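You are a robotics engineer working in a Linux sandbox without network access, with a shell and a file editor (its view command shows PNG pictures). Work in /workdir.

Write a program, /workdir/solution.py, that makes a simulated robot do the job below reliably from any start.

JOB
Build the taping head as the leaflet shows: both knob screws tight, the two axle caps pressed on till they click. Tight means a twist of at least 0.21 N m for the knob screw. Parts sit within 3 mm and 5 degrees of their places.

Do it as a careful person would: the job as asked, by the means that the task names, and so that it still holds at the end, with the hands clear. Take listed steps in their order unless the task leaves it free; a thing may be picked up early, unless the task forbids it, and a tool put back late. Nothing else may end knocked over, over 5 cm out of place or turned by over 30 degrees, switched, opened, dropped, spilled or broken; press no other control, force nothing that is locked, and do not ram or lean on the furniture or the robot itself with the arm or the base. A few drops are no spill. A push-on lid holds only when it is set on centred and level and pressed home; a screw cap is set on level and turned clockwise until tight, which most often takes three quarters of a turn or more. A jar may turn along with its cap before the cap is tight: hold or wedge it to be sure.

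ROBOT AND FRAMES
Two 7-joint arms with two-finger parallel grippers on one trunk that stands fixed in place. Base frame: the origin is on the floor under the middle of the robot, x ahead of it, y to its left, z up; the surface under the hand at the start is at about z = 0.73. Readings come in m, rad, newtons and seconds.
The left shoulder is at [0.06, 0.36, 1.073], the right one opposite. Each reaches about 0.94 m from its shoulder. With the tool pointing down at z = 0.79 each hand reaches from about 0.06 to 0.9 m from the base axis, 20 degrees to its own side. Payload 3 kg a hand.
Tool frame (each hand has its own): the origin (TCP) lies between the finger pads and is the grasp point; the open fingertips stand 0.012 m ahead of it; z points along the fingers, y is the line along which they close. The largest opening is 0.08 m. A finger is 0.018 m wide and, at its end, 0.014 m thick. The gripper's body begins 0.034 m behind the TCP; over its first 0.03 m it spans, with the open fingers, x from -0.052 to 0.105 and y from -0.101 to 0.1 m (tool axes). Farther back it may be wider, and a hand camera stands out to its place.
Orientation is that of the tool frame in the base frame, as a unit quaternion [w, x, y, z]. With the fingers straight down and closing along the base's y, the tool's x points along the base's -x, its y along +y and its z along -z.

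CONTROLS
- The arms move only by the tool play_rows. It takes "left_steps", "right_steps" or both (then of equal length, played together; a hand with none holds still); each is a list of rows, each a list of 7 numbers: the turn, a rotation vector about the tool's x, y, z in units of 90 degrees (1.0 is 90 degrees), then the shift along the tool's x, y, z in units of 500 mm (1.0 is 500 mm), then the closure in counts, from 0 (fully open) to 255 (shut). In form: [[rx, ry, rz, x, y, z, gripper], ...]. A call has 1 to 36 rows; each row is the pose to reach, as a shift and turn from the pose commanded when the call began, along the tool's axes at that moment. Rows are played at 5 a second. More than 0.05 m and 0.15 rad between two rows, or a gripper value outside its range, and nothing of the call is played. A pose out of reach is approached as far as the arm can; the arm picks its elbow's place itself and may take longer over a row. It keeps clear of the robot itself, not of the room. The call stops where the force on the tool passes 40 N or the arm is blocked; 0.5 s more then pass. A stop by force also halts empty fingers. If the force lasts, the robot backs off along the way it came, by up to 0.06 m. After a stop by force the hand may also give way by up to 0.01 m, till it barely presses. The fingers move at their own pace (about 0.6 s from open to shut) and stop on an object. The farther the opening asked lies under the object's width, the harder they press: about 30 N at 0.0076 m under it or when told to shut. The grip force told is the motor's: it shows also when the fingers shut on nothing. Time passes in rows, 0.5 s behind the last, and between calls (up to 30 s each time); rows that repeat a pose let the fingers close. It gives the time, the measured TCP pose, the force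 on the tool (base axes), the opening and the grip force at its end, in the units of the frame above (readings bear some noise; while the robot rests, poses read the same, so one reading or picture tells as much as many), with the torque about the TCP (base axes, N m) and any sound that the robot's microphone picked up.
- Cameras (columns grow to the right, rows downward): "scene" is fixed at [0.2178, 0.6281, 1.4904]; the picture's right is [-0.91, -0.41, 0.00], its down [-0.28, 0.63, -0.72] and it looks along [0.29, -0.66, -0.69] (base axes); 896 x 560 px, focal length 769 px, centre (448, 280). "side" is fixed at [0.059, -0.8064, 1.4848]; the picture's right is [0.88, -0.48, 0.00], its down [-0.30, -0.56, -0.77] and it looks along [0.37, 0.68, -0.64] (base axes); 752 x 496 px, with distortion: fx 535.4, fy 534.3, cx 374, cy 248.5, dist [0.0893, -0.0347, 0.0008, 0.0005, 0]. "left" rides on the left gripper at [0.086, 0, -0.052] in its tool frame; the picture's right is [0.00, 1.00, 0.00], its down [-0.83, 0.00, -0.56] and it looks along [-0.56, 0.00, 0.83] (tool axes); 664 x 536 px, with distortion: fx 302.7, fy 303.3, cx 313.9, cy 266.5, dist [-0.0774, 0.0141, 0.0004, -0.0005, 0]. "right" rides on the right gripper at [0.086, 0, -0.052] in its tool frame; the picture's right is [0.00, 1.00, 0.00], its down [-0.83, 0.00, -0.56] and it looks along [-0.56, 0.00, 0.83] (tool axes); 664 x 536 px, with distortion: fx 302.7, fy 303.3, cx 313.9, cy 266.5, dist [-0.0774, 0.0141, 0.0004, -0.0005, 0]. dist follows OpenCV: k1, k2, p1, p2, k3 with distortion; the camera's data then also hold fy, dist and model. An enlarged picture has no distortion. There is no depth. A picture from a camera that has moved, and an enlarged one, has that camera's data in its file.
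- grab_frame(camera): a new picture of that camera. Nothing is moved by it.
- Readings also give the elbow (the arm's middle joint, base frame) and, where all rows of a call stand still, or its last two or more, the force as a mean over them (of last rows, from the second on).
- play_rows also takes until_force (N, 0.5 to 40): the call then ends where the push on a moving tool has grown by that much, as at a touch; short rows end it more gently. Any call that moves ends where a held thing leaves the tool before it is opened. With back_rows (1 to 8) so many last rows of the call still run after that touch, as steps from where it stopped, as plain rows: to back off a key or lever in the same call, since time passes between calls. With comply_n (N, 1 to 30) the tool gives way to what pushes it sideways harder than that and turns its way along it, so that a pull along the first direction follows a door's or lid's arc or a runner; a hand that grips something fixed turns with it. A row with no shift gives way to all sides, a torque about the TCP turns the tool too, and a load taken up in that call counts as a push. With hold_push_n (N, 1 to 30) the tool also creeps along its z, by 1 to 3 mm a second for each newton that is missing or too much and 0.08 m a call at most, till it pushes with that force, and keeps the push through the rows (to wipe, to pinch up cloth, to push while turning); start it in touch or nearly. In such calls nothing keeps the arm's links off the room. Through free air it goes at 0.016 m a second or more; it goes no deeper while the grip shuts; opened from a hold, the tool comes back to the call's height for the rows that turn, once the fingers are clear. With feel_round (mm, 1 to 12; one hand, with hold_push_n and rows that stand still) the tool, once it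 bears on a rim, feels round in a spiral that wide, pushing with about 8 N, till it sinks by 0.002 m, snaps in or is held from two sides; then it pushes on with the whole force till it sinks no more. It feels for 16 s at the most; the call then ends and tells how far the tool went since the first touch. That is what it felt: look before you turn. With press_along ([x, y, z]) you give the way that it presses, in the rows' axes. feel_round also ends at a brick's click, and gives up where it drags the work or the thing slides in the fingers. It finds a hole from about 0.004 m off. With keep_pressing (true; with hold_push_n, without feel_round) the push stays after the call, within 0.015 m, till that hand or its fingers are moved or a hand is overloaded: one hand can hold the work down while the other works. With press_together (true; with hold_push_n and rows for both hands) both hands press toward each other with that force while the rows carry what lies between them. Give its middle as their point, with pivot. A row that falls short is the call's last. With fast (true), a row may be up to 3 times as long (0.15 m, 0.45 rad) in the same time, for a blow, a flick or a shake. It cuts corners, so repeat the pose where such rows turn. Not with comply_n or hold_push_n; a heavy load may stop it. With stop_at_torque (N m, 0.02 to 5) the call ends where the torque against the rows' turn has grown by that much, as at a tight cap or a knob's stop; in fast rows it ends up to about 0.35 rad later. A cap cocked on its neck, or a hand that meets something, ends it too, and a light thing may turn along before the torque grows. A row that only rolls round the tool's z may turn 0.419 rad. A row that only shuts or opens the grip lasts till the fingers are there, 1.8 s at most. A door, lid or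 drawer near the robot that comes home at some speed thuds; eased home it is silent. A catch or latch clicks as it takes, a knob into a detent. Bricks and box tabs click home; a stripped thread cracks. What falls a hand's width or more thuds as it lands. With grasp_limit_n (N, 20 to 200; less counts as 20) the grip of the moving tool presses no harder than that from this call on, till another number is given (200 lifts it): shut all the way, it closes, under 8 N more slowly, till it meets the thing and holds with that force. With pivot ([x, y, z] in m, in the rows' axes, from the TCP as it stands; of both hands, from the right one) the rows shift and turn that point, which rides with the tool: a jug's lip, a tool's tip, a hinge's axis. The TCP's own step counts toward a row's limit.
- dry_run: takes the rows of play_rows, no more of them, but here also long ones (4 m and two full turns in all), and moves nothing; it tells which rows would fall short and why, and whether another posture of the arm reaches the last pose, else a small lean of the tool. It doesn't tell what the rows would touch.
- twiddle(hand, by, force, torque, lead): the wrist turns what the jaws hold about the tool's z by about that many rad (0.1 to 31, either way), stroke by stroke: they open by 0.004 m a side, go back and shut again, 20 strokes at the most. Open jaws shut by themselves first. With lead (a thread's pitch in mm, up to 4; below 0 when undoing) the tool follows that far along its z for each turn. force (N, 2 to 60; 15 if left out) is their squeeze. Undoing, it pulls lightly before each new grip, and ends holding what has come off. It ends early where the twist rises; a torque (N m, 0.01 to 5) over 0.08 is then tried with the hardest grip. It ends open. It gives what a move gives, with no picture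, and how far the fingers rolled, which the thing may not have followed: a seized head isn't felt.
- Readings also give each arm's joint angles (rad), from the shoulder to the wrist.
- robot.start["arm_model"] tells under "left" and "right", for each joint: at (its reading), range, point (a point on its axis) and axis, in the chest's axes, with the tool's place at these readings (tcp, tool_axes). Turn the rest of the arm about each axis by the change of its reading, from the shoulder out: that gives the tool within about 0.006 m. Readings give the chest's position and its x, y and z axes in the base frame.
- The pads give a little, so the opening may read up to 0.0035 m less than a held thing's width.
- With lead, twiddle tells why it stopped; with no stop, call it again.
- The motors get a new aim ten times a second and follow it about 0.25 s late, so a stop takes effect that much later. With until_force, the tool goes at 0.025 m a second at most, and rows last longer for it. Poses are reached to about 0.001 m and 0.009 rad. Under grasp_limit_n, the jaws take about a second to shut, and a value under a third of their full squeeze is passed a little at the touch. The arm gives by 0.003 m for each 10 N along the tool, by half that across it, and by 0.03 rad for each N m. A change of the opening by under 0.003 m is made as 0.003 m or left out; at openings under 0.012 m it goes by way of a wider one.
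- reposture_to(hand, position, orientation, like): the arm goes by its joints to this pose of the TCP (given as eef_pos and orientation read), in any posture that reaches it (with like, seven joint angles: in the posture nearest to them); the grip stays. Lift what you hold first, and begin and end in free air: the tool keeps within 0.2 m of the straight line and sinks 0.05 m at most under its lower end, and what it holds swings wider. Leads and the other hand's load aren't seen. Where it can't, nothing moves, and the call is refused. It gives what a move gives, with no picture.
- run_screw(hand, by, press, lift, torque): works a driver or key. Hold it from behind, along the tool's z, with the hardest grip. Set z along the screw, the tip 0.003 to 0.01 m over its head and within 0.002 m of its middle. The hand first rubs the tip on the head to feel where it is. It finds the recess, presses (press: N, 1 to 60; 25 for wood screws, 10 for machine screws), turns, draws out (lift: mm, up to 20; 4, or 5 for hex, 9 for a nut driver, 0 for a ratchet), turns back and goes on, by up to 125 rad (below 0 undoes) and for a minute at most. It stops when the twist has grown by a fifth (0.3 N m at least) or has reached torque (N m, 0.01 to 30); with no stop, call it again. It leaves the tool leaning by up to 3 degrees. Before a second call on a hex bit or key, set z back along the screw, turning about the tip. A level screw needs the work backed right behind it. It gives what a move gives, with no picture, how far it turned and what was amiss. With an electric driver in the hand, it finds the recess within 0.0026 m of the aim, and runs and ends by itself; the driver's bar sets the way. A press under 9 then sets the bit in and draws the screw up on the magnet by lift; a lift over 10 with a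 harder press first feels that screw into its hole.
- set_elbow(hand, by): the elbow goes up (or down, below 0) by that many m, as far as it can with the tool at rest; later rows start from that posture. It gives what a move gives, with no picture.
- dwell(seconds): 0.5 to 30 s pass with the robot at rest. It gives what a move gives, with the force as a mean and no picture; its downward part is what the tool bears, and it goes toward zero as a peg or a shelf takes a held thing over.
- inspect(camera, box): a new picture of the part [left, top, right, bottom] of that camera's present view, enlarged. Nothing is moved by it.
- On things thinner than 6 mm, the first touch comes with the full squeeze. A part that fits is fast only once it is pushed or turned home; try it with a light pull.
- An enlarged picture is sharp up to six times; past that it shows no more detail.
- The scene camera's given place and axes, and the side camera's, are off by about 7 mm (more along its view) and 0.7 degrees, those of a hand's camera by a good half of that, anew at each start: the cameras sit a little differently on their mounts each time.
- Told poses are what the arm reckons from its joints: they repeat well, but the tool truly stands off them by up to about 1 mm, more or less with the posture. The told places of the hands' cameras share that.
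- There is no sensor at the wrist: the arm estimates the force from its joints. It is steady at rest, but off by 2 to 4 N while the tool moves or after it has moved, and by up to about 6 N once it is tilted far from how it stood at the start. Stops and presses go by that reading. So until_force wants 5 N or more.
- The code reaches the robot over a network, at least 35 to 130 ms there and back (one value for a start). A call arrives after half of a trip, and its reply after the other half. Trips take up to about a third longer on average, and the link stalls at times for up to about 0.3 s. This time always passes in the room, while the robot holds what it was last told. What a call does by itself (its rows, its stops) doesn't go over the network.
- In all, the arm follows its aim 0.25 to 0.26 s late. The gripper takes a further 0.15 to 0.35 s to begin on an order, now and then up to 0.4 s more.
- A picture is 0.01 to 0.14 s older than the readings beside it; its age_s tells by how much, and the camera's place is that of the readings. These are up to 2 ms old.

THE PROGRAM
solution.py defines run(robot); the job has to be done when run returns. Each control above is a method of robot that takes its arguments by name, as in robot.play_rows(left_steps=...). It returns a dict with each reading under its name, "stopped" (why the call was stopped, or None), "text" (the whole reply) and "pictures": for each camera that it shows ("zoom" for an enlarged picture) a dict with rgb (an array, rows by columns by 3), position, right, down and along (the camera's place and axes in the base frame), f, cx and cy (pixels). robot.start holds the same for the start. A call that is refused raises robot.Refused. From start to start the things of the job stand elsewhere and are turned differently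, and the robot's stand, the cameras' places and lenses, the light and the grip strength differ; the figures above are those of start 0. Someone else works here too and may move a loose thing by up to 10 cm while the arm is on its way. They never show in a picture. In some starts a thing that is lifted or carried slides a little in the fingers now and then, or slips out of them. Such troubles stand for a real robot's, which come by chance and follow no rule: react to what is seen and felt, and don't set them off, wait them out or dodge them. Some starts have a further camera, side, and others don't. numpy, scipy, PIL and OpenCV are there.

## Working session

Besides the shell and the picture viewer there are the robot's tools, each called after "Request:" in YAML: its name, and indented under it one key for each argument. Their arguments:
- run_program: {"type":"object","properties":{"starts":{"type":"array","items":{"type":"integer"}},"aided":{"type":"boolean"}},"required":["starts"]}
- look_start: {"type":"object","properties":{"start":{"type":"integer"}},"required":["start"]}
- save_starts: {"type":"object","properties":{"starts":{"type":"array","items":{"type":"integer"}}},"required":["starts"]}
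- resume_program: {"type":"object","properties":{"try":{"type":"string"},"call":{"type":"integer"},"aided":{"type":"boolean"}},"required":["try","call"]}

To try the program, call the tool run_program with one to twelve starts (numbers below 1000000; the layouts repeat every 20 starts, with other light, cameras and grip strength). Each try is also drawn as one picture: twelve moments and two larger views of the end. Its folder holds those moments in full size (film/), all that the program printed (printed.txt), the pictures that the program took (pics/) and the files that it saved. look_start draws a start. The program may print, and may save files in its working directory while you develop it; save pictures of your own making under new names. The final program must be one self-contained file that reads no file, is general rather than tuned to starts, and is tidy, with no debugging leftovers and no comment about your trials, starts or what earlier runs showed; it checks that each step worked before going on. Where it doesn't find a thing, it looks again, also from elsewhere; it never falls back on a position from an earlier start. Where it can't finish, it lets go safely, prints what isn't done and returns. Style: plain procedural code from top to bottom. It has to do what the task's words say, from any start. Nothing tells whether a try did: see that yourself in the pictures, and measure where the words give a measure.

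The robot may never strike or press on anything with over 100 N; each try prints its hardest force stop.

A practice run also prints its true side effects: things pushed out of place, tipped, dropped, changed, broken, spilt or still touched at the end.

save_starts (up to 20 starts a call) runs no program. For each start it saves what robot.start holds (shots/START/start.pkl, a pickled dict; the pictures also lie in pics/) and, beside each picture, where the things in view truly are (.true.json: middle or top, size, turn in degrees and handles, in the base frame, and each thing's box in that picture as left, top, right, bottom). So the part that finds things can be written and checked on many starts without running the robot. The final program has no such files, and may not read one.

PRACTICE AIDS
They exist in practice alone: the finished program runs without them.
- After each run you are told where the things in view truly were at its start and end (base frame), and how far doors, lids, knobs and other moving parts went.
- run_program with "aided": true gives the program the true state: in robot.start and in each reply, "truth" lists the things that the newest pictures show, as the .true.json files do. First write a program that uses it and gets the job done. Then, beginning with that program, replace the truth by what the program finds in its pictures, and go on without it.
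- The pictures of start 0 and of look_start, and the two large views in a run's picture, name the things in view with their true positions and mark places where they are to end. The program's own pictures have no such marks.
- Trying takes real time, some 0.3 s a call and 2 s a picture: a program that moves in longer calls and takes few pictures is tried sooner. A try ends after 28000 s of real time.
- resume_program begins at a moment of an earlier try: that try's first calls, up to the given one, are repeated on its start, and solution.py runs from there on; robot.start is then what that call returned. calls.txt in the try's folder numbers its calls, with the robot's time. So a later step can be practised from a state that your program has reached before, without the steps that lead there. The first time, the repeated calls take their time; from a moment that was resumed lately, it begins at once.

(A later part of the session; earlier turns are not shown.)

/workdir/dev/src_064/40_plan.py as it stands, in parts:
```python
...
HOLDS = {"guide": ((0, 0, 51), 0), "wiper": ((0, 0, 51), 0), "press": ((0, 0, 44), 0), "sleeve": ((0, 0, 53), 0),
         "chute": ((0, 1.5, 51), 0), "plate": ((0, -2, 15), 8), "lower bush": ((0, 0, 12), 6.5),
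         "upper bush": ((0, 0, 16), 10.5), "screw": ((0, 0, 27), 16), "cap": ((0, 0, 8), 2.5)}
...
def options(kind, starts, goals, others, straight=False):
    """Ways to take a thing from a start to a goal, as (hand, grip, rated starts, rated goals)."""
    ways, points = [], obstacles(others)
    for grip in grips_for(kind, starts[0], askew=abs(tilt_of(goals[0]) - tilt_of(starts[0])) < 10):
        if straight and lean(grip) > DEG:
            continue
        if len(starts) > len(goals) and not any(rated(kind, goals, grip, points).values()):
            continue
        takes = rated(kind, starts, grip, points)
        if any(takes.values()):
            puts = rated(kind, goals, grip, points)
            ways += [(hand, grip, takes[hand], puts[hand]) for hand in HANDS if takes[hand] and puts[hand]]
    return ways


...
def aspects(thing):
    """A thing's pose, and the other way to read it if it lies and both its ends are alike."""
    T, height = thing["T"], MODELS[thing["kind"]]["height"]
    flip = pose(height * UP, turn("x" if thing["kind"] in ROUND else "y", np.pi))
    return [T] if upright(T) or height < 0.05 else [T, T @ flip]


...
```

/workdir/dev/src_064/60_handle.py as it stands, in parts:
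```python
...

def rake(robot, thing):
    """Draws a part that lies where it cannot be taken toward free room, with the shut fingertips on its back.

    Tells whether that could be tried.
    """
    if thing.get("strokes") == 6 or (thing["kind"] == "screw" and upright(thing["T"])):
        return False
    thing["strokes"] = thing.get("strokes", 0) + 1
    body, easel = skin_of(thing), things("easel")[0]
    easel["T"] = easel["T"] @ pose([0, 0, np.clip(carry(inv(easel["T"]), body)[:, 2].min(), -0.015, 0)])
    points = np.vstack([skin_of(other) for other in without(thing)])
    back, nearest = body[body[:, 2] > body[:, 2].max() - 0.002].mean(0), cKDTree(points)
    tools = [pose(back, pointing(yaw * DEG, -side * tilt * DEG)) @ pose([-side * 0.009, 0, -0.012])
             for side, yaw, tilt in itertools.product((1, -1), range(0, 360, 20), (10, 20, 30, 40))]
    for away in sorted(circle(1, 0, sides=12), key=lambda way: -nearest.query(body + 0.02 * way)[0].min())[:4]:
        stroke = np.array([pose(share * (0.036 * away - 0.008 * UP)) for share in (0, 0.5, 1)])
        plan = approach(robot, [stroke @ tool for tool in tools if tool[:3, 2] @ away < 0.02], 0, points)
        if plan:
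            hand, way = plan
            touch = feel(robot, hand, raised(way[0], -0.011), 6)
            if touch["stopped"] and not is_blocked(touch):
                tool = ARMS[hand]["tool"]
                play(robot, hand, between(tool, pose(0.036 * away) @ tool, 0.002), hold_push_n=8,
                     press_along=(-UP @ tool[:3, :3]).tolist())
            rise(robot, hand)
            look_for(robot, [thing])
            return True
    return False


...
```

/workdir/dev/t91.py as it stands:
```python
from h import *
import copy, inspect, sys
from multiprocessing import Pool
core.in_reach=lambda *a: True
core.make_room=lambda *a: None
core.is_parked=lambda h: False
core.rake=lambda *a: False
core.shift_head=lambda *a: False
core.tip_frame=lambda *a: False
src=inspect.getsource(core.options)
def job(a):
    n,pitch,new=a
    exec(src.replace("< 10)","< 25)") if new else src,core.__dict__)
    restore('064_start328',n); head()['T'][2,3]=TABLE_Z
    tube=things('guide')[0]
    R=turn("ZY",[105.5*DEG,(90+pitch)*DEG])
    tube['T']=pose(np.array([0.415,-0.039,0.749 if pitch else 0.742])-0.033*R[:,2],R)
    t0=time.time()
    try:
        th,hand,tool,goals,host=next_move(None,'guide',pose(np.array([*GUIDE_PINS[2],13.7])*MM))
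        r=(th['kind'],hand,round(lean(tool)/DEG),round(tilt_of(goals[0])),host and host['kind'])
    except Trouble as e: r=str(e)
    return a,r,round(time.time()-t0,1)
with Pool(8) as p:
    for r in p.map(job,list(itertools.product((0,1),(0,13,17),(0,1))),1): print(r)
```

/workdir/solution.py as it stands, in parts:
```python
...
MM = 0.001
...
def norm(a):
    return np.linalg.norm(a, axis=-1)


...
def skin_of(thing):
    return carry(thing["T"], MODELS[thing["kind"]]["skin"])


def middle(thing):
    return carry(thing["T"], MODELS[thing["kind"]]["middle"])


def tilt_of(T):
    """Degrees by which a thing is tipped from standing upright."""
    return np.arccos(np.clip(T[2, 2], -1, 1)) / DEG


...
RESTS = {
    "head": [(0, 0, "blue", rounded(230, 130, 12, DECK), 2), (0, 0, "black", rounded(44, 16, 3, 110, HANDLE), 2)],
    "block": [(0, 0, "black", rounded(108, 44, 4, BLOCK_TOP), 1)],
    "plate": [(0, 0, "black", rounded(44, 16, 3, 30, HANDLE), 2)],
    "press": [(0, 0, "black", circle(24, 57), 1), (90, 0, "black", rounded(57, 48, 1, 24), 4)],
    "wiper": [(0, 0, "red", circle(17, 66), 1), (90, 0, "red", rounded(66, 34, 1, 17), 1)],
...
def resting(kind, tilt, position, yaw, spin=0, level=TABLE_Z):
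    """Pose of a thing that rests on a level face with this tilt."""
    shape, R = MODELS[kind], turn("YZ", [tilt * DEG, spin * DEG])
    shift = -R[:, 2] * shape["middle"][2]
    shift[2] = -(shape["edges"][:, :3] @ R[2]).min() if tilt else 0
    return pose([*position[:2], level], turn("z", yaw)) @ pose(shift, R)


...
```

```bash
cd /workdir && python - <<'E'
p='src/40_plan.py'; s=open(p).read()
a='askew=abs(tilt_of(goals[0]) - tilt_of(starts[0])) < 10):'
assert s.count(a)==1
open(p,'w').write(s.replace(a,a.replace('< 10','< 20')))
p='src/60_handle.py'; s=open(p).read()
a='    back, nearest = body[body[:, 2] > body[:, 2].max() - 0.002].mean(0), cKDTree(points)\n'
assert s.count(a)==1
s=s.replace(a,'    back, nearest = back_of(thing), cKDTree(points)\n')
a='def rake(robot, thing):\n'
assert s.count(a)==1
s=s.replace(a,'''def back_of(thing):
    """The highest place on a thing; on a long one that lies or leans, the place over its middle."""
    body = skin_of(thing)
    if len(aspects(thing)) > 1:
        body = body[np.abs((body - middle(thing)) @ thing["T"][:3, 2]) < 0.005]
    return body[body[:, 2] > body[:, 2].max() - 0.002].mean(0)


'''+a)
open(p,'w').write(s)
E
cd dev && python build.py && diff ../solution.py sol_064.py; python - <<'E'
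from h import *
for kind in HOLDS:
    for tilt,spin,*_ in RESTS[kind]:
        for extra in (0,-14):
            if extra and tilt!=90: continue
            t={'kind':kind,'T':resting(kind,tilt+extra,(0.4,0.1),0.7,spin)}
            b=skin_of(t); old=b[b[:,2]>b[:,2].max()-0.002].mean(0)
            d=(back_of(t)-old)/MM
            if norm(d)>0.5 or not np.isfinite(d).all(): print(kind,tilt+extra,spin,d,(back_of(t)-middle(t))/MM)
E
sed -i 's/list(itertools.product((0,1),(0,13,17),(0,1)))/[(0,13,0),(1,13,0)]/; s/Pool(8)/Pool(2)/' t91.py; python t91.py
```

```text
1089c1089
<     for grip in grips_for(kind, starts[0], askew=abs(tilt_of(goals[0]) - tilt_of(starts[0])) < 20):
---
>     for grip in grips_for(kind, starts[0], askew=abs(tilt_of(goals[0]) - tilt_of(starts[0])) < 10):
1637,1644d1636
< def back_of(thing):
<     """The highest place on a thing; on a long one that lies or leans, the place over its middle."""
<     body = skin_of(thing)
<     if len(aspects(thing)) > 1:
<         body = body[np.abs((body - middle(thing)) @ thing["T"][:3, 2]) < 0.005]
<     return body[body[:, 2] > body[:, 2].max() - 0.002].mean(0)
< 
< 
1656c1648
<     back, nearest = back_of(thing), cKDTree(points)
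---
>     back, nearest = body[body[:, 2] > body[:, 2].max() - 0.002].mean(0), cKDTree(points)
guide 90 0 [2.174 1.833 0.068] [ 0.689  1.562 11.619]
guide 76 0 [-20.878 -18.902  -6.668] [-0.607 -0.915 11.47 ]
wiper 90 0 [2.322 1.699 0.045] [ 2.221 -0.256 16.513]
wiper 76 0 [-20.359 -19.546  -6.674] [-0.87  -2.859 16.394]
press 90 0 [-0.388 -0.445  0.022] [-1.177 -0.991 23.085]
press 76 0 [-20.051 -16.324  -6.285] [-5.06  -4.262 22.484]
sleeve 90 0 [1.275 0.927 0.008] [ 1.806  0.198 10.274]
sleeve 76 0 [-20.542 -18.032  -6.764] [-0.036 -0.631 10.752]
chute 76 0 [-23.451 -20.526  -7.299] [-3.387 -9.129 27.776]
chute 76 90 [-24.225 -20.701  -7.39 ] [-2.356 -1.985  9.7  ]
chute 90 -90 [-0.443 -0.639  0.   ] [-1.147 -0.966 10.5  ]
chute 76 -90 [-24.717 -21.288  -8.133] [-3.056 -2.574  9.825]
((0, 13, 0), ('guide', 'left', 0, 90, None), 3.7)
((1, 13, 0), ('guide', 'right', 20, 90, None), 4.0)
```

```bash
cd /workdir && cp solution.py dev/sol_065.py && cp -r src dev/src_065 && python -c "import solution"
```

```text
(no output)
```

Request:
run_program:
  starts: [328,340,341,342,343,344,345,346,347,348,349,350]

```text
start 328: the program ran to its end; ended at 1226 s after 674 calls; force stops 1, the hardest at 40 N; side effects: none; picture: runs/065_start328/film.png
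truly, at the start (base frame, m): head frame middle [0.382, -0.18, 0.778], turned -87.0 degrees; spacer sleeve middle [0.466, 0.079, 0.764], turned -73.0 degrees; spacer sleeve middle [0.516, 0.026, 0.764], turned -171.0 degrees; guide roller middle [0.51, -0.26, 0.763], turned 22.0 degrees; guide roller middle [0.598, 0.15, 0.763], turned -156.0 degrees; guide roller middle [0.529, -0.159, 0.763], turned -42.0 degrees; wiper roller middle [0.32, 0.221, 0.763], turned 1.0 degrees; press roller middle [0.306, 0.037, 0.758], turned 2.0 degrees; flanged bush middle [0.435, 0.014, 0.739], turned 37.0 degrees; flanged bush middle [0.241, 0.115, 0.739], turned -81.0 degrees; tape chute middle [0.269, -0.037, 0.763], turned 79.0 degrees; cover plate middle [0.307, -0.54, 0.746], turned 94.0 degrees; knob screw middle [0.423, -0.471, 0.74], turned -13.0 degrees; knob screw middle [0.555, -0.474, 0.74], turned -76.0 degrees; axle cap middle [0.522, -0.404, 0.738], turned 39.0 degrees; axle cap middle [0.277, -0.219, 0.738], turned 115.0 degrees
truly, at the end (base frame, m): head frame middle [0.378, -0.181, 0.778], turned -88.0 degrees; spacer sleeve middle [0.327, -0.084, 0.777], turned -81.0 degrees; spacer sleeve middle [0.429, -0.277, 0.777], turned -170.0 degrees; guide roller middle [0.371, -0.125, 0.776], turned 80.0 degrees; guide roller middle [0.418, -0.092, 0.776], turned 171.0 degrees; guide roller middle [0.422, -0.167, 0.776], turned -17.0 degrees; wiper roller middle [0.343, -0.273, 0.776], turned -55.0 degrees; press roller middle [0.389, -0.224, 0.777], turned 4.0 degrees; flanged bush middle [0.389, -0.224, 0.752], turned 64.0 degrees; flanged bush middle [0.389, -0.224, 0.801], turned -107.0 degrees; tape chute middle [0.334, -0.18, 0.776], turned -88.0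 degrees; cover plate middle [0.378, -0.181, 0.826], turned -89.0 degrees; knob screw middle [0.327, -0.084, 0.821], turned 115.0 degrees; knob screw middle [0.429, -0.277, 0.821], turned 75.0 degrees; axle cap middle [0.343, -0.274, 0.825], turned 73.0 degrees; axle cap middle [0.389, -0.224, 0.825], turned -164.0 degrees

start 340: the program ran to its end; ended at 1200 s after 701 calls; force stops 0; side effects: none; picture: runs/065_start340/film.png
truly, at the start (base frame, m): head frame middle [0.445, -0.009, 0.778], turned -85.0 degrees; spacer sleeve middle [0.491, 0.192, 0.764], turned -99.0 degrees; spacer sleeve middle [0.689, 0.316, 0.764], turned 137.0 degrees; guide roller middle [0.421, 0.236, 0.763], turned 148.0 degrees; guide roller middle [0.336, -0.032, 0.763], turned -83.0 degrees; guide roller middle [0.335, 0.174, 0.763], turned 112.0 degrees; wiper roller middle [0.649, 0.198, 0.763], turned -75.0 degrees; press roller middle [0.58, 0.057, 0.758], turned -97.0 degrees; flanged bush middle [0.321, -0.161, 0.739], turned 178.0 degrees; flanged bush middle [0.415, 0.152, 0.739], turned -76.0 degrees; tape chute middle [0.466, 0.263, 0.763], turned -85.0 degrees; cover plate middle [0.455, -0.455, 0.746], turned -92.0 degrees; knob screw middle [0.648, -0.327, 0.74], turned -102.0 degrees; knob screw middle [0.575, -0.257, 0.74], turned 71.0 degrees; axle cap middle [0.512, -0.185, 0.738], turned 26.0 degrees; axle cap middle [0.583, -0.485, 0.738], turned -34.0 degrees
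truly, at the end (base frame, m): head frame middle [0.444, -0.009, 0.778], turned -85.0 degrees; spacer sleeve middle [0.387, 0.084, 0.777], turned -113.0 degrees; spacer sleeve middle [0.501, -0.102, 0.777], turned -104.0 degrees; guide roller middle [0.478, 0.083, 0.776], turned 64.0 degrees; guide roller middle [0.433, 0.046, 0.776], turned -167.0 degrees; guide roller middle [0.487, 0.008, 0.776], turned 107.0 degrees; wiper roller middle [0.415, -0.104, 0.776], turned -103.0 degrees; press roller middle [0.458, -0.051, 0.777], turned -152.0 degrees; flanged bush middle [0.458, -0.051, 0.752], turned 172.0 degrees; flanged bush middle [0.458, -0.052, 0.801], turned -108.0 degrees; tape chute middle [0.399, -0.01, 0.776], turned -85.0 degrees; cover plate middle [0.443, -0.009, 0.826], turned -85.0 degrees; knob screw middle [0.387, 0.085, 0.821], turned -41.0 degrees; knob screw middle [0.5, -0.102, 0.821], turned 152.0 degrees; axle cap middle [0.414, -0.104, 0.825], turned 28.0 degrees; axle cap middle [0.458, -0.052, 0.825], turned -29.0 degrees

start 341: the program ran to its end; ended at 1441 s after 762 calls; force stops 0; side effects: none; picture: runs/065_start341/film.png
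truly, at the start (base frame, m): head frame middle [0.442, -0.011, 0.778], turned 91.0 degrees; spacer sleeve middle [0.423, 0.381, 0.764], turned -168.0 degrees; spacer sleeve middle [0.567, 0.071, 0.764], turned 18.0 degrees; guide roller middle [0.554, 0.25, 0.763], turned 62.0 degrees; guide roller middle [0.603, -0.039, 0.763], turned -14.0 degrees; guide roller middle [0.703, 0.214, 0.763], turned 39.0 degrees; wiper roller middle [0.454, 0.325, 0.763], turned -173.0 degrees; press roller middle [0.478, 0.174, 0.758], turned 20.0 degrees; flanged bush middle [0.337, 0.025, 0.739], turned 26.0 degrees; flanged bush middle [0.367, 0.151, 0.739], turned -102.0 degrees; tape chute middle [0.348, 0.257, 0.763], turned 26.0 degrees; cover plate middle [0.376, -0.314, 0.746], turned -92.0 degrees; knob screw middle [0.542, -0.243, 0.74], turned -42.0 degrees; knob screw middle [0.575, -0.201, 0.74], turned -151.0 degrees; axle cap middle [0.599, 0.014, 0.738], turned 147.0 degrees; axle cap middle [0.461, -0.163, 0.738], turned -30.0 degrees
truly, at the end (base frame, m): head frame middle [0.442, -0.016, 0.778], turned 93.0 degrees; spacer sleeve middle [0.495, -0.111, 0.777], turned 141.0 degrees; spacer sleeve middle [0.389, 0.08, 0.777], turned 61.0 degrees; guide roller middle [0.451, -0.071, 0.776], turned -15.0 degrees; guide roller middle [0.405, -0.106, 0.776], turned 30.0 degrees; guide roller middle [0.399, -0.03, 0.776], turned -50.0 degrees; wiper roller middle [0.476, 0.078, 0.776], turned 50.0 degrees; press roller middle [0.43, 0.028, 0.777], turned 3.0 degrees; flanged bush middle [0.43, 0.027, 0.752], turned -30.0 degrees; flanged bush middle [0.43, 0.027, 0.801], turned -89.0 degrees; tape chute middle [0.487, -0.015, 0.776], turned 93.0 degrees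; cover plate middle [0.442, -0.016, 0.826], turned 93.0 degrees; knob screw middle [0.389, 0.08, 0.821], turned -12.0 degrees; knob screw middle [0.495, -0.111, 0.821], turned -114.0 degrees; axle cap middle [0.475, 0.078, 0.825], turned 92.0 degrees; axle cap middle [0.43, 0.028, 0.825], turned -30.0 degrees

start 342: the program ran to its end; ended at 1118 s after 631 calls; force stops 0; side effects: none; picture: runs/065_start342/film.png
truly, at the start (base frame, m): head frame middle [0.401, -0.081, 0.778], turned -87.0 degrees; spacer sleeve middle [0.511, -0.221, 0.764], turned -172.0 degrees; spacer sleeve middle [0.56, 0.131, 0.764], turned -13.0 degrees; guide roller middle [0.41, 0.148, 0.763], turned -124.0 degrees; guide roller middle [0.539, -0.021, 0.763], turned -128.0 degrees; guide roller middle [0.254, 0.141, 0.763], turned -73.0 degrees; wiper roller middle [0.265, 0.228, 0.763], turned -46.0 degrees; press roller middle [0.466, 0.238, 0.758], turned 113.0 degrees; flanged bush middle [0.482, 0.104, 0.739], turned 131.0 degrees; flanged bush middle [0.288, 0.091, 0.739], turned -80.0 degrees; tape chute middle [0.267, -0.051, 0.763], turned -104.0 degrees; cover plate middle [0.311, -0.401, 0.746], turned -97.0 degrees; knob screw middle [0.539, -0.16, 0.74], turned 59.0 degrees; knob screw middle [0.438, -0.266, 0.74], turned -169.0 degrees; axle cap middle [0.522, -0.31, 0.738], turned -166.0 degrees; axle cap middle [0.411, -0.552, 0.738], turned -36.0 degrees
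truly, at the end (base frame, m): head frame middle [0.399, -0.082, 0.778], turned -87.0 degrees; spacer sleeve middle [0.452, -0.178, 0.777], turned 147.0 degrees; spacer sleeve middle [0.346, 0.013, 0.777], turned -55.0 degrees; guide roller middle [0.436, 0.008, 0.776], turned -130.0 degrees; guide roller middle [0.442, -0.068, 0.776], turned -71.0 degrees; guide roller middle [0.39, -0.027, 0.776], turned -167.0 degrees; wiper roller middle [0.366, -0.176, 0.776], turned -115.0 degrees; press roller middle [0.411, -0.126, 0.777], turned 106.0 degrees; flanged bush middle [0.411, -0.125, 0.752], turned 127.0 degrees; flanged bush middle [0.411, -0.126, 0.801], turned -109.0 degrees; tape chute middle [0.355, -0.083, 0.776], turned -87.0 degrees; cover plate middle [0.399, -0.083, 0.826], turned -87.0 degrees; knob screw middle [0.346, 0.013, 0.821], turned 152.0 degrees; knob screw middle [0.452, -0.177, 0.821], turned -65.0 degrees; axle cap middle [0.411, -0.126, 0.825], turned -142.0 degrees; axle cap middle [0.366, -0.176, 0.825], turned 20.0 degrees

start 343: the program ran to its end; ended at 1330 s after 707 calls; force stops 0; side effects: none; picture: runs/065_start343/film.png
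truly, at the start (base frame, m): head frame middle [0.65, -0.05, 0.778], turned -90.0 degrees; spacer sleeve middle [0.782, 0.264, 0.764], turned -68.0 degrees; spacer sleeve middle [0.728, 0.175, 0.764], turned 151.0 degrees; guide roller middle [0.639, 0.257, 0.763], turned 127.0 degrees; guide roller middle [0.534, 0.052, 0.763], turned -9.0 degrees; guide roller middle [0.581, 0.185, 0.763], turned -4.0 degrees; wiper roller middle [0.576, 0.109, 0.763], turned -162.0 degrees; press roller middle [0.553, 0.272, 0.758], turned -41.0 degrees; flanged bush middle [0.711, 0.392, 0.739], turned 153.0 degrees; flanged bush middle [0.63, 0.207, 0.739], turned -94.0 degrees; tape chute middle [0.68, 0.105, 0.763], turned 10.0 degrees; cover plate middle [0.601, -0.327, 0.746], turned -90.0 degrees; knob screw middle [0.537, -0.046, 0.74], turned 179.0 degrees; knob screw middle [0.745, -0.118, 0.74], turned -90.0 degrees; axle cap middle [0.829, -0.217, 0.738], turned -50.0 degrees; axle cap middle [0.502, -0.315, 0.738], turned -44.0 degrees
truly, at the end (base frame, m): head frame middle [0.649, -0.05, 0.778], turned -90.0 degrees; spacer sleeve middle [0.697, -0.149, 0.777], turned -76.0 degrees; spacer sleeve middle [0.601, 0.047, 0.777], turned 144.0 degrees; guide roller middle [0.691, 0.037, 0.776], turned 102.0 degrees; guide roller middle [0.643, 0.006, 0.776], turned -91.0 degrees; guide roller middle [0.693, -0.039, 0.776], turned -12.0 degrees; wiper roller middle [0.612, -0.142, 0.776], turned 167.0 degrees; press roller middle [0.659, -0.094, 0.777], turned -159.0 degrees; flanged bush middle [0.659, -0.094, 0.801], turned 168.0 degrees; tape chute middle [0.605, -0.048, 0.776], turned -90.0 degrees; cover plate middle [0.649, -0.05, 0.826], turned -90.0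 degrees; knob screw middle [0.697, -0.148, 0.821], turned -17.0 degrees; knob screw middle [0.601, 0.048, 0.821], turned 50.0 degrees; axle cap middle [0.611, -0.142, 0.825], turned 15.0 degrees; axle cap middle [0.659, -0.094, 0.825], turned -23.0 degrees

start 344: the program ran to its end; ended at 1073 s after 592 calls; force stops 0; side effects: none; picture: runs/065_start344/film.png
truly, at the start (base frame, m): head frame middle [0.585, -0.044, 0.778], turned 82.0 degrees; spacer sleeve middle [0.529, 0.116, 0.764], turned 45.0 degrees; spacer sleeve middle [0.397, 0.321, 0.764], turned 113.0 degrees; guide roller middle [0.372, 0.223, 0.763], turned 67.0 degrees; guide roller middle [0.443, -0.155, 0.763], turned -118.0 degrees; guide roller middle [0.527, 0.185, 0.763], turned -168.0 degrees; wiper roller middle [0.608, 0.298, 0.763], turned 139.0 degrees; press roller middle [0.615, 0.217, 0.758], turned -106.0 degrees; flanged bush middle [0.461, 0.155, 0.739], turned -25.0 degrees; flanged bush middle [0.377, 0.108, 0.739], turned -78.0 degrees; tape chute middle [0.453, -0.022, 0.763], turned -51.0 degrees; cover plate middle [0.441, -0.349, 0.746], turned -89.0 degrees; knob screw middle [0.387, -0.168, 0.74], turned 58.0 degrees; knob screw middle [0.673, -0.372, 0.74], turned -39.0 degrees; axle cap middle [0.428, 0.052, 0.738], turned -136.0 degrees; axle cap middle [0.379, -0.056, 0.738], turned -148.0 degrees
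truly, at the end (base frame, m): head frame middle [0.584, -0.045, 0.778], turned 82.0 degrees; spacer sleeve middle [0.617, -0.148, 0.777], turned 26.0 degrees; spacer sleeve middle [0.551, 0.059, 0.777], turned 99.0 degrees; guide roller middle [0.582, -0.101, 0.776], turned 53.0 degrees; guide roller middle [0.539, -0.05, 0.776], turned -98.0 degrees; guide roller middle [0.53, -0.126, 0.776], turned 169.0 degrees; wiper roller middle [0.635, 0.041, 0.776], turned 61.0 degrees; press roller middle [0.581, 0.0, 0.777], turned -135.0 degrees; flanged bush middle [0.581, 0.0, 0.752], turned -83.0 degrees; flanged bush middle [0.581, 0.0, 0.801], turned -74.0 degrees; tape chute middle [0.628, -0.053, 0.776], turned 82.0 degrees; cover plate middle [0.584, -0.044, 0.826], turned 82.0 degrees; knob screw middle [0.551, 0.059, 0.821], turned -171.0 degrees; knob screw middle [0.618, -0.149, 0.821], turned 112.0 degrees; axle cap middle [0.635, 0.041, 0.825], turned -175.0 degrees; axle cap middle [0.581, 0.0, 0.825], turned -150.0 degrees

start 345: the program ran to its end; ended at 1027 s after 569 calls; force stops 0; side effects: none; picture: runs/065_start345/film.png
truly, at the start (base frame, m): head frame middle [0.56, -0.11, 0.778], turned 87.0 degrees; spacer sleeve middle [0.567, 0.215, 0.764], turned -45.0 degrees; spacer sleeve middle [0.472, 0.141, 0.764], turned 78.0 degrees; guide roller middle [0.399, -0.222, 0.763], turned -106.0 degrees; guide roller middle [0.415, -0.133, 0.763], turned -122.0 degrees; guide roller middle [0.548, 0.075, 0.763], turned 122.0 degrees; wiper roller middle [0.543, 0.135, 0.763], turned -56.0 degrees; press roller middle [0.643, 0.054, 0.758], turned 76.0 degrees; flanged bush middle [0.44, 0.249, 0.739], turned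 -101.0 degrees; flanged bush middle [0.459, 0.076, 0.739], turned -57.0 degrees; tape chute middle [0.538, 0.315, 0.763], turned 135.0 degrees; cover plate middle [0.457, -0.408, 0.746], turned -102.0 degrees; knob screw middle [0.701, -0.243, 0.74], turned 12.0 degrees; knob screw middle [0.706, -0.437, 0.74], turned 77.0 degrees; axle cap middle [0.608, -0.272, 0.738], turned 174.0 degrees; axle cap middle [0.669, -0.475, 0.738], turned 69.0 degrees
truly, at the end (base frame, m): head frame middle [0.56, -0.11, 0.778], turned 87.0 degrees; spacer sleeve middle [0.517, -0.01, 0.777], turned -72.0 degrees; spacer sleeve middle [0.603, -0.21, 0.777], turned 53.0 degrees; guide roller middle [0.515, -0.12, 0.776], turned -89.0 degrees; guide roller middle [0.563, -0.167, 0.776], turned -172.0 degrees; guide roller middle [0.514, -0.196, 0.776], turned 107.0 degrees; wiper roller middle [0.602, -0.021, 0.776], turned -85.0 degrees; press roller middle [0.552, -0.066, 0.777], turned 63.0 degrees; flanged bush middle [0.552, -0.066, 0.752], turned -164.0 degrees; flanged bush middle [0.552, -0.066, 0.801], turned 30.0 degrees; tape chute middle [0.605, -0.115, 0.776], turned 87.0 degrees; cover plate middle [0.56, -0.11, 0.826], turned 87.0 degrees; knob screw middle [0.603, -0.21, 0.821], turned 35.0 degrees; knob screw middle [0.517, -0.01, 0.821], turned 164.0 degrees; axle cap middle [0.603, -0.02, 0.825], turned 120.0 degrees; axle cap middle [0.552, -0.066, 0.825], turned 154.0 degrees

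start 346: the program ran to its end; ended at 1099 s after 620 calls; force stops 0; side effects: none; picture: runs/065_start346/film.png
truly, at the start (base frame, m): head frame middle [0.408, -0.049, 0.778], turned -90.0 degrees; spacer sleeve middle [0.565, -0.075, 0.764], turned -133.0 degrees; spacer sleeve middle [0.426, 0.397, 0.764], turned -134.0 degrees; guide roller middle [0.509, 0.227, 0.763], turned -2.0 degrees; guide roller middle [0.551, 0.212, 0.763], turned -93.0 degrees; guide roller middle [0.258, -0.03, 0.763], turned 103.0 degrees; wiper roller middle [0.402, 0.127, 0.763], turned 178.0 degrees; press roller middle [0.292, -0.095, 0.758], turned 174.0 degrees; flanged bush middle [0.46, 0.108, 0.739], turned 127.0 degrees; flanged bush middle [0.356, 0.239, 0.739], turned -128.0 degrees; tape chute middle [0.32, 0.127, 0.763], turned -147.0 degrees; cover plate middle [0.287, -0.312, 0.746], turned -90.0 degrees; knob screw middle [0.469, -0.443, 0.74], turned 26.0 degrees; knob screw middle [0.439, -0.191, 0.74], turned -165.0 degrees; axle cap middle [0.224, -0.167, 0.738], turned -47.0 degrees; axle cap middle [0.557, 0.0, 0.738], turned 114.0 degrees
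truly, at the end (base frame, m): head frame middle [0.407, -0.049, 0.778], turned -90.0 degrees; spacer sleeve middle [0.455, -0.148, 0.777], turned 129.0 degrees; spacer sleeve middle [0.36, 0.048, 0.777], turned 172.0 degrees; guide roller middle [0.449, 0.038, 0.776], turned -52.0 degrees; guide roller middle [0.401, 0.006, 0.776], turned -154.0 degrees; guide roller middle [0.451, -0.037, 0.776], turned 146.0 degrees; wiper roller middle [0.369, -0.141, 0.776], turned 159.0 degrees; press roller middle [0.417, -0.093, 0.777], turned -90.0 degrees; flanged bush middle [0.417, -0.093, 0.752], turned -180.0 degrees; flanged bush middle [0.417, -0.094, 0.801], turned -133.0 degrees; tape chute middle [0.363, -0.048, 0.776], turned -90.0 degrees; cover plate middle [0.407, -0.049, 0.826], turned -90.0 degrees; knob screw middle [0.455, -0.148, 0.821], turned 139.0 degrees; knob screw middle [0.359, 0.049, 0.821], turned -153.0 degrees; axle cap middle [0.369, -0.141, 0.825], turned -20.0 degrees; axle cap middle [0.417, -0.093, 0.825], turned 35.0 degrees

start 347: the program ran to its end; ended at 1108 s after 613 calls; force stops 0; side effects: none; picture: runs/065_start347/film.png
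truly, at the start (base frame, m): head frame middle [0.489, -0.042, 0.778], turned -18.0 degrees; spacer sleeve middle [0.29, 0.155, 0.764], turned 88.0 degrees; spacer sleeve middle [0.503, 0.257, 0.764], turned -4.0 degrees; guide roller middle [0.359, 0.378, 0.763], turned 115.0 degrees; guide roller middle [0.428, 0.204, 0.763], turned 111.0 degrees; guide roller middle [0.342, 0.195, 0.763], turned 99.0 degrees; wiper roller middle [0.572, 0.281, 0.763], turned 48.0 degrees; press roller middle [0.557, 0.115, 0.758], turned 25.0 degrees; flanged bush middle [0.321, -0.072, 0.739], turned -65.0 degrees; flanged bush middle [0.333, 0.144, 0.739], turned -88.0 degrees; tape chute middle [0.403, 0.129, 0.763], turned 129.0 degrees; cover plate middle [0.383, -0.408, 0.746], turned 104.0 degrees; knob screw middle [0.593, -0.286, 0.74], turned 136.0 degrees; knob screw middle [0.591, -0.381, 0.74], turned -160.0 degrees; axle cap middle [0.584, -0.203, 0.738], turned -63.0 degrees; axle cap middle [0.323, -0.177, 0.738], turned 113.0 degrees
truly, at the end (base frame, m): head frame middle [0.489, -0.042, 0.778], turned -18.0 degrees; spacer sleeve middle [0.597, -0.027, 0.777], turned 42.0 degrees; spacer sleeve middle [0.381, -0.058, 0.777], turned -41.0 degrees; guide roller middle [0.433, -0.03, 0.776], turned 25.0 degrees; guide roller middle [0.418, 0.026, 0.776], turned 87.0 degrees; guide roller middle [0.491, 0.004, 0.776], turned 89.0 degrees; wiper roller middle [0.565, -0.106, 0.776], turned 7.0 degrees; press roller middle [0.533, -0.045, 0.777], turned 12.0 degrees; flanged bush middle [0.534, -0.045, 0.752], turned -29.0 degrees; flanged bush middle [0.533, -0.045, 0.801], turned -34.0 degrees; tape chute middle [0.474, -0.083, 0.776], turned -18.0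 degrees; cover plate middle [0.488, -0.041, 0.826], turned -18.0 degrees; knob screw middle [0.381, -0.057, 0.821], turned 146.0 degrees; knob screw middle [0.597, -0.026, 0.821], turned -19.0 degrees; axle cap middle [0.534, -0.046, 0.825], turned -81.0 degrees; axle cap middle [0.565, -0.106, 0.825], turned 117.0 degrees

start 348: the program ran to its end; ended at 1260 s after 700 calls; force stops 0; side effects: none; picture: runs/065_start348/film.png
truly, at the start (base frame, m): head frame middle [0.382, -0.18, 0.778], turned -87.0 degrees; spacer sleeve middle [0.466, 0.079, 0.764], turned -73.0 degrees; spacer sleeve middle [0.516, 0.026, 0.764], turned -171.0 degrees; guide roller middle [0.51, -0.26, 0.763], turned 22.0 degrees; guide roller middle [0.598, 0.15, 0.763], turned -156.0 degrees; guide roller middle [0.529, -0.159, 0.763], turned -42.0 degrees; wiper roller middle [0.32, 0.221, 0.763], turned 1.0 degrees; press roller middle [0.306, 0.037, 0.758], turned 2.0 degrees; flanged bush middle [0.435, 0.014, 0.739], turned 37.0 degrees; flanged bush middle [0.241, 0.115, 0.739], turned -81.0 degrees; tape chute middle [0.269, -0.037, 0.763], turned 79.0 degrees; cover plate middle [0.307, -0.54, 0.746], turned 94.0 degrees; knob screw middle [0.423, -0.471, 0.74], turned -13.0 degrees; knob screw middle [0.555, -0.474, 0.74], turned -76.0 degrees; axle cap middle [0.522, -0.404, 0.738], turned 39.0 degrees; axle cap middle [0.277, -0.219, 0.738], turned 115.0 degrees
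truly, at the end (base frame, m): head frame middle [0.38, -0.181, 0.778], turned -88.0 degrees; spacer sleeve middle [0.328, -0.085, 0.777], turned -83.0 degrees; spacer sleeve middle [0.432, -0.276, 0.777], turned -162.0 degrees; guide roller middle [0.372, -0.125, 0.776], turned 84.0 degrees; guide roller middle [0.418, -0.092, 0.776], turned 176.0 degrees; guide roller middle [0.423, -0.167, 0.776], turned -18.0 degrees; wiper roller middle [0.346, -0.274, 0.776], turned -98.0 degrees; press roller middle [0.391, -0.224, 0.777], turned -9.0 degrees; flanged bush middle [0.392, -0.224, 0.752], turned 66.0 degrees; flanged bush middle [0.392, -0.225, 0.801], turned -114.0 degrees; tape chute middle [0.336, -0.18, 0.776], turned -88.0 degrees; cover plate middle [0.38, -0.181, 0.826], turned -88.0 degrees; knob screw middle [0.328, -0.085, 0.821], turned 131.0 degrees; knob screw middle [0.432, -0.277, 0.821], turned 71.0 degrees; axle cap middle [0.346, -0.274, 0.825], turned 75.0 degrees; axle cap middle [0.392, -0.224, 0.825], turned -168.0 degrees

start 349: the program ran to its end; ended at 1059 s after 586 calls; force stops 0; side effects: none; picture: runs/065_start349/film.png
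truly, at the start (base frame, m): head frame middle [0.577, -0.087, 0.778], turned -81.0 degrees; spacer sleeve middle [0.601, 0.127, 0.764], turned 52.0 degrees; spacer sleeve middle [0.339, 0.028, 0.764], turned -180.0 degrees; guide roller middle [0.329, 0.173, 0.763], turned -75.0 degrees; guide roller middle [0.461, 0.033, 0.763], turned 83.0 degrees; guide roller middle [0.512, 0.186, 0.763], turned -81.0 degrees; wiper roller middle [0.5, 0.099, 0.763], turned 162.0 degrees; press roller middle [0.381, 0.29, 0.758], turned 44.0 degrees; flanged bush middle [0.403, -0.049, 0.739], turned -73.0 degrees; flanged bush middle [0.384, 0.144, 0.739], turned -104.0 degrees; tape chute middle [0.389, -0.152, 0.763], turned 90.0 degrees; cover plate middle [0.419, -0.411, 0.746], turned -107.0 degrees; knob screw middle [0.602, -0.256, 0.74], turned 107.0 degrees; knob screw middle [0.6, -0.519, 0.74], turned -16.0 degrees; axle cap middle [0.372, -0.23, 0.738], turned -45.0 degrees; axle cap middle [0.648, -0.361, 0.738], turned -118.0 degrees
truly, at the end (base frame, m): head frame middle [0.576, -0.088, 0.778], turned -81.0 degrees; spacer sleeve middle [0.639, -0.177, 0.777], turned 63.0 degrees; spacer sleeve middle [0.513, 0.002, 0.777], turned 172.0 degrees; guide roller middle [0.561, -0.033, 0.776], turned -79.0 degrees; guide roller middle [0.617, -0.069, 0.776], turned 75.0 degrees; guide roller middle [0.603, 0.006, 0.776], turned -103.0 degrees; wiper roller middle [0.553, -0.184, 0.776], turned 138.0 degrees; press roller middle [0.593, -0.129, 0.777], turned -71.0 degrees; flanged bush middle [0.593, -0.129, 0.752], turned -69.0 degrees; flanged bush middle [0.593, -0.13, 0.801], turned 171.0 degrees; tape chute middle [0.531, -0.093, 0.776], turned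 -81.0 degrees; cover plate middle [0.576, -0.088, 0.826], turned -81.0 degrees; knob screw middle [0.513, 0.001, 0.821], turned 163.0 degrees; knob screw middle [0.639, -0.177, 0.821], turned 122.0 degrees; axle cap middle [0.553, -0.185, 0.825], turned -49.0 degrees; axle cap middle [0.593, -0.129, 0.825], turned -78.0 degrees

start 350: the program ran to its end; ended at 1393 s after 710 calls; force stops 1, the hardest at 40 N; side effects: none; picture: runs/065_start350/film.png
truly, at the start (base frame, m): head frame middle [0.423, -0.146, 0.778], turned -85.0 degrees; spacer sleeve middle [0.378, 0.161, 0.764], turned 172.0 degrees; spacer sleeve middle [0.514, 0.077, 0.764], turned 46.0 degrees; guide roller middle [0.44, 0.031, 0.763], turned 13.0 degrees; guide roller middle [0.577, -0.003, 0.763], turned 96.0 degrees; guide roller middle [0.316, 0.173, 0.763], turned 40.0 degrees; wiper roller middle [0.372, 0.027, 0.763], turned -32.0 degrees; press roller middle [0.47, 0.158, 0.758], turned 115.0 degrees; flanged bush middle [0.279, -0.158, 0.739], turned -159.0 degrees; flanged bush middle [0.312, 0.014, 0.739], turned -56.0 degrees; tape chute middle [0.496, 0.239, 0.763], turned -143.0 degrees; cover plate middle [0.347, -0.42, 0.746], turned -90.0 degrees; knob screw middle [0.551, -0.212, 0.74], turned -158.0 degrees; knob screw middle [0.488, -0.336, 0.74], turned 124.0 degrees; axle cap middle [0.615, -0.441, 0.738], turned -12.0 degrees; axle cap middle [0.603, -0.38, 0.738], turned -36.0 degrees
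truly, at the end (base frame, m): head frame middle [0.422, -0.147, 0.778], turned -85.0 degrees; spacer sleeve middle [0.478, -0.24, 0.777], turned 151.0 degrees; spacer sleeve middle [0.366, -0.053, 0.777], turned 25.0 degrees; guide roller middle [0.466, -0.131, 0.776], turned 48.0 degrees; guide roller middle [0.457, -0.056, 0.776], turned 60.0 degrees; guide roller middle [0.412, -0.091, 0.776], turned -76.0 degrees; wiper roller middle [0.393, -0.242, 0.776], turned -38.0 degrees; press roller middle [0.436, -0.19, 0.777], turned 83.0 degrees; flanged bush middle [0.436, -0.19, 0.752], turned -150.0 degrees; flanged bush middle [0.436, -0.19, 0.801], turned 13.0 degrees; tape chute middle [0.378, -0.149, 0.776], turned -85.0 degrees; cover plate middle [0.422, -0.147, 0.826], turned -85.0 degrees; knob screw middle [0.366, -0.053, 0.821], turned -2.0 degrees; knob screw middle [0.479, -0.24, 0.821], turned 90.0 degrees; axle cap middle [0.436, -0.19, 0.825], turned 30.0 degrees; axle cap middle [0.393, -0.242, 0.825], turned -36.0 degrees
```

View /workdir/runs/065_start343/film.png

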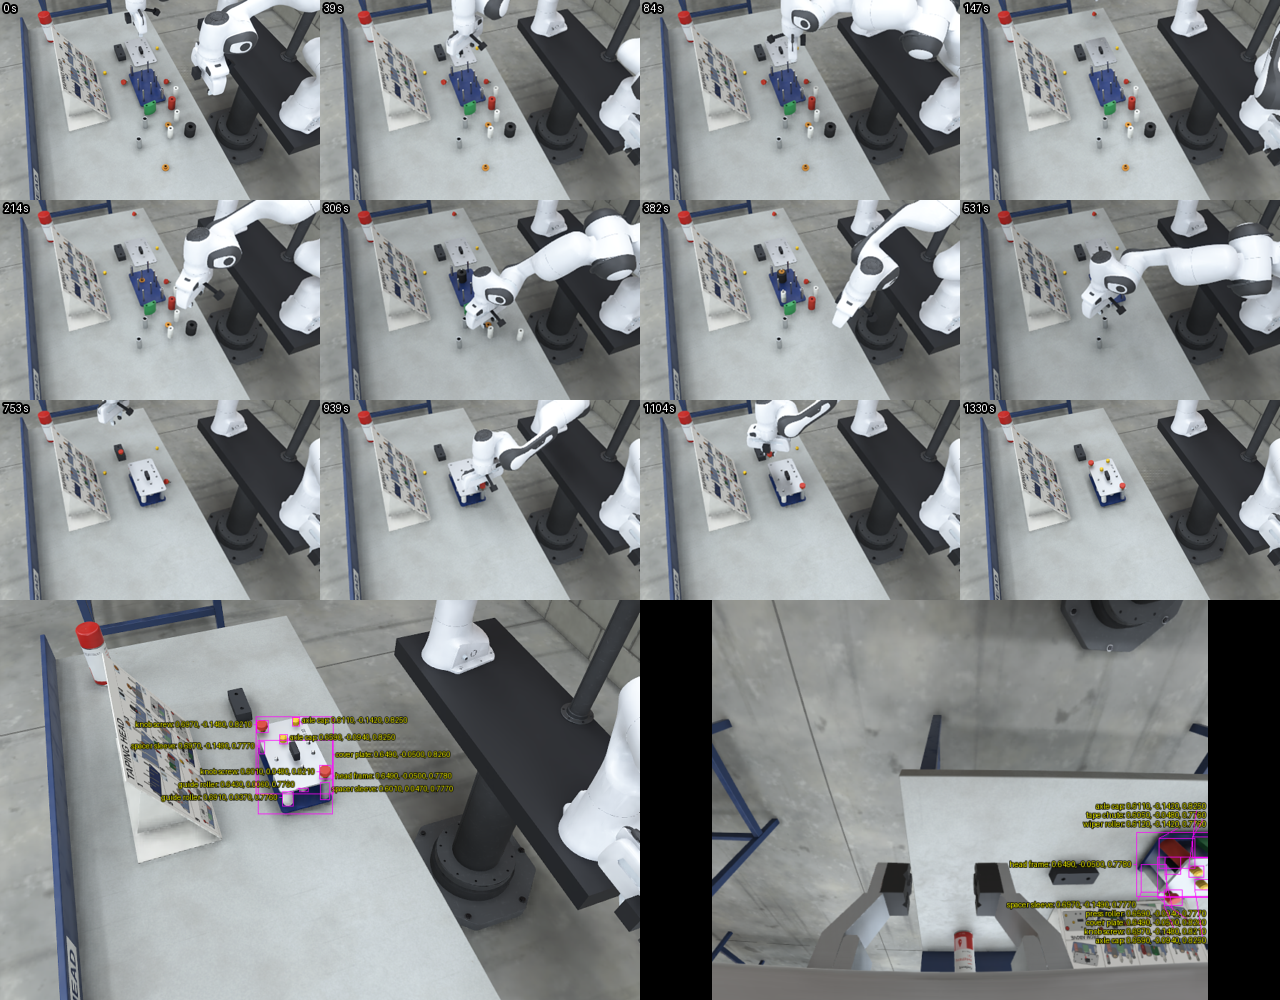

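View /workdir/runs/065_start328/film.png

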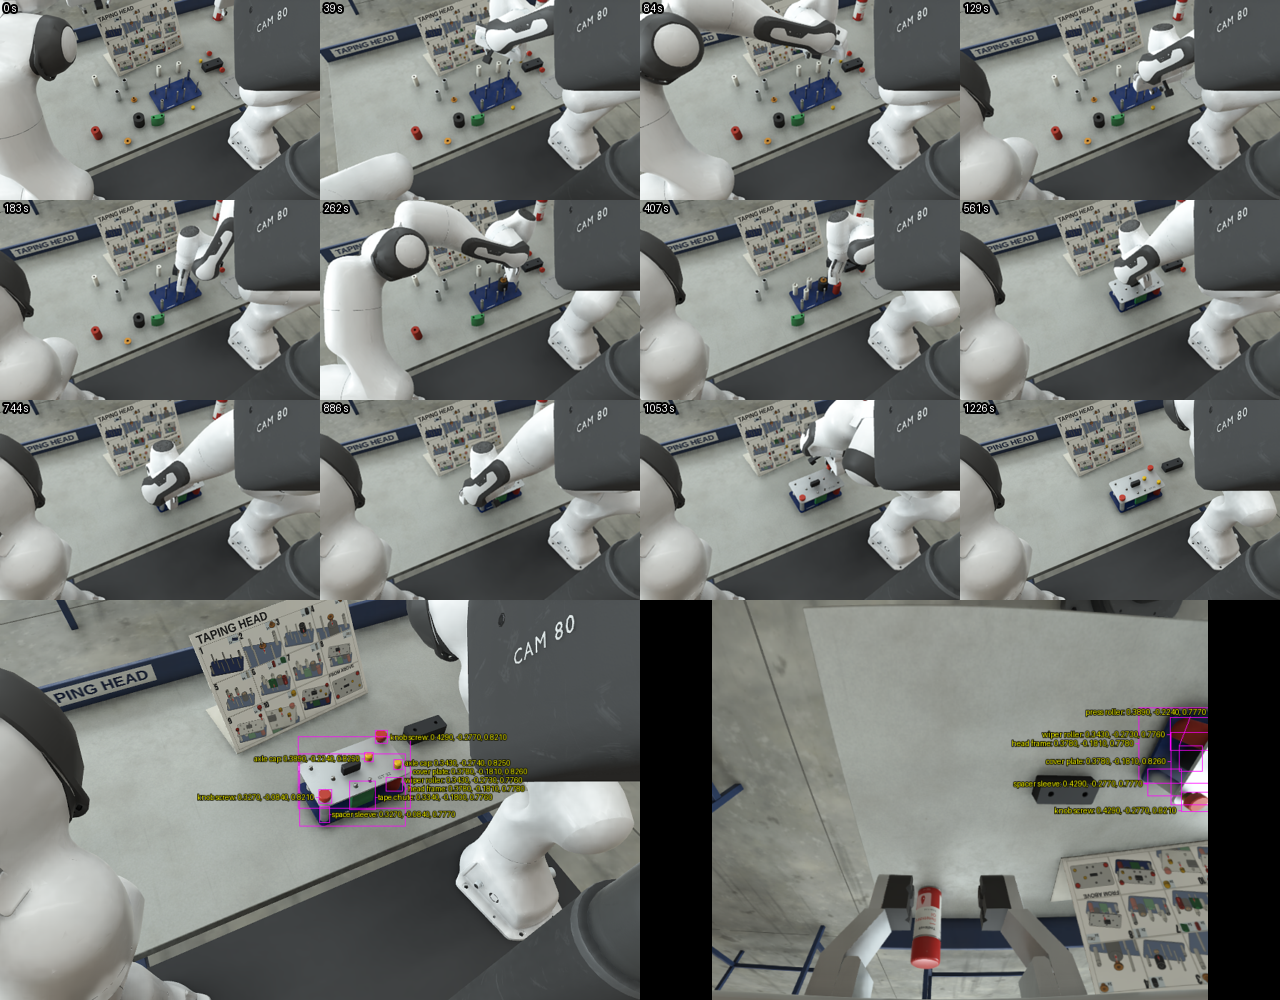

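```bash
cd /workdir; cmp solution.py dev/sol_065.py && cmp solution.py runs/065_start350/solution.py && echo same; grep -c dwell runs/065_start*/calls.txt; echo printed:; cat runs/065_start*/printed.txt; echo twiddles:; grep -c twiddle runs/065_start*/calls.txt | tr '\n' ' '; echo; grep -nE "open\(|pickle|truth|json|imwrite|TODO|debug|start [0-9]" solution.py; grep -n "print(" solution.py
python - <<'E'
import numpy as np
seats={'sleeve':[(-98,-48),(98,48)],'guide':[(-88,42),(-12,44),(-56,-6)],'wiper':[(92,-38)],'press':[(44,10)],'chute':[(-2,-46)],'plate':[(0,0)],'screw':[(-98,-48),(98,48)],'cap':[(44,10),(92,-38)]}
kinds=['sleeve']*2+['guide']*3+['wiper','press','chute','plate']+['screw']*2+['cap']*2
R={328:((378,-181,-88),[(327,-84),(429,-277),(371,-125),(418,-92),(422,-167),(343,-273),(389,-224),(334,-180),(378,-181),(327,-84),(429,-277),(343,-274),(389,-224)]),
340:((444,-9,-85),[(387,84),(501,-102),(478,83),(433,46),(487,8),(415,-104),(458,-51),(399,-10),(443,-9),(387,85),(500,-102),(414,-104),(458,-52)]),
341:((442,-16,93),[(495,-111),(389,80),(451,-71),(405,-106),(399,-30),(476,78),(430,28),(487,-15),(442,-16),(389,80),(495,-111),(475,78),(430,28)]),
342:((399,-82,-87),[(452,-178),(346,13),(436,8),(442,-68),(390,-27),(366,-176),(411,-126),(355,-83),(399,-83),(346,13),(452,-177),(411,-126),(366,-176)]),
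343:((649,-50,-90),[(697,-149),(601,47),(691,37),(643,6),(693,-39),(612,-142),(659,-94),(605,-48),(649,-50),(697,-148),(601,48),(611,-142),(659,-94)]),
344:((584,-45,82),[(617,-148),(551,59),(582,-101),(539,-50),(530,-126),(635,41),(581,0),(628,-53),(584,-44),(551,59),(618,-149),(635,41),(581,0)]),
345:((560,-110,87),[(517,-10),(603,-210),(515,-120),(563,-167),(514,-196),(602,-21),(552,-66),(605,-115),(560,-110),(603,-210),(517,-10),(603,-20),(552,-66)]),
346:((407,-49,-90),[(455,-148),(360,48),(449,38),(401,6),(451,-37),(369,-141),(417,-93),(363,-48),(407,-49),(455,-148),(359,49),(369,-141),(417,-93)]),
347:((489,-42,-18),[(597,-27),(381,-58),(433,-30),(418,26),(491,4),(565,-106),(533,-45),(474,-83),(488,-41),(381,-57),(597,-26),(534,-46),(565,-106)]),
348:((380,-181,-88),[(328,-85),(432,-276),(372,-125),(418,-92),(423,-167),(346,-274),(391,-224),(336,-180),(380,-181),(328,-85),(432,-277),(346,-274),(392,-224)]),
349:((576,-88,-81),[(639,-177),(513,2),(561,-33),(617,-69),(603,6),(553,-184),(593,-129),(531,-93),(576,-88),(513,1),(639,-177),(553,-185),(593,-129)]),
350:((422,-147,-85),[(478,-240),(366,-53),(466,-131),(457,-56),(412,-91),(393,-242),(436,-190),(378,-149),(422,-147),(366,-53),(479,-240),(436,-190),(393,-242)])}
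seats['chute']=[(-2,-44.5)]
for s,((x,y,a),P) in R.items():
    c,n=np.cos(np.radians(a)),np.sin(np.radians(a))
    Q=(np.array(P)-[x,y])@np.array([[c,-n],[n,c]])
    print(s,round(max(min(np.hypot(*(q-np.array(t))) for t in seats[k]) for k,q in zip(kinds,Q)),1),end='; ')
E
```

```text
same
runs/065_start328/calls.txt:0
runs/065_start340/calls.txt:3
runs/065_start341/calls.txt:2
runs/065_start342/calls.txt:0
runs/065_start343/calls.txt:2
runs/065_start344/calls.txt:0
runs/065_start345/calls.txt:0
runs/065_start346/calls.txt:0
runs/065_start347/calls.txt:0
runs/065_start348/calls.txt:2
runs/065_start349/calls.txt:0
runs/065_start350/calls.txt:3
printed:
twiddles:
runs/065_start328/calls.txt:9 runs/065_start340/calls.txt:8 runs/065_start341/calls.txt:8 runs/065_start342/calls.txt:9 runs/065_start343/calls.txt:10 runs/065_start344/calls.txt:8 runs/065_start345/calls.txt:8 runs/065_start346/calls.txt:8 runs/065_start347/calls.txt:8 runs/065_start348/calls.txt:9 runs/065_start349/calls.txt:8 runs/065_start350/calls.txt:15 
1890:        print(f"The {hand} hand is not clear: {trouble}")
1903:        print(f"Stopped: {trouble}.")
1904:        print("Not fitted:", ", ".join(NAMES[kind] for kind, _, _ in STEPS[done:]))
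328 1.3; 340 1.2; 341 0.9; 342 1.0; 343 1.0; 344 1.2; 345 1.2; 346 1.4; 347 1.4; 348 1.4; 349 0.9; 350 1.2; 
```

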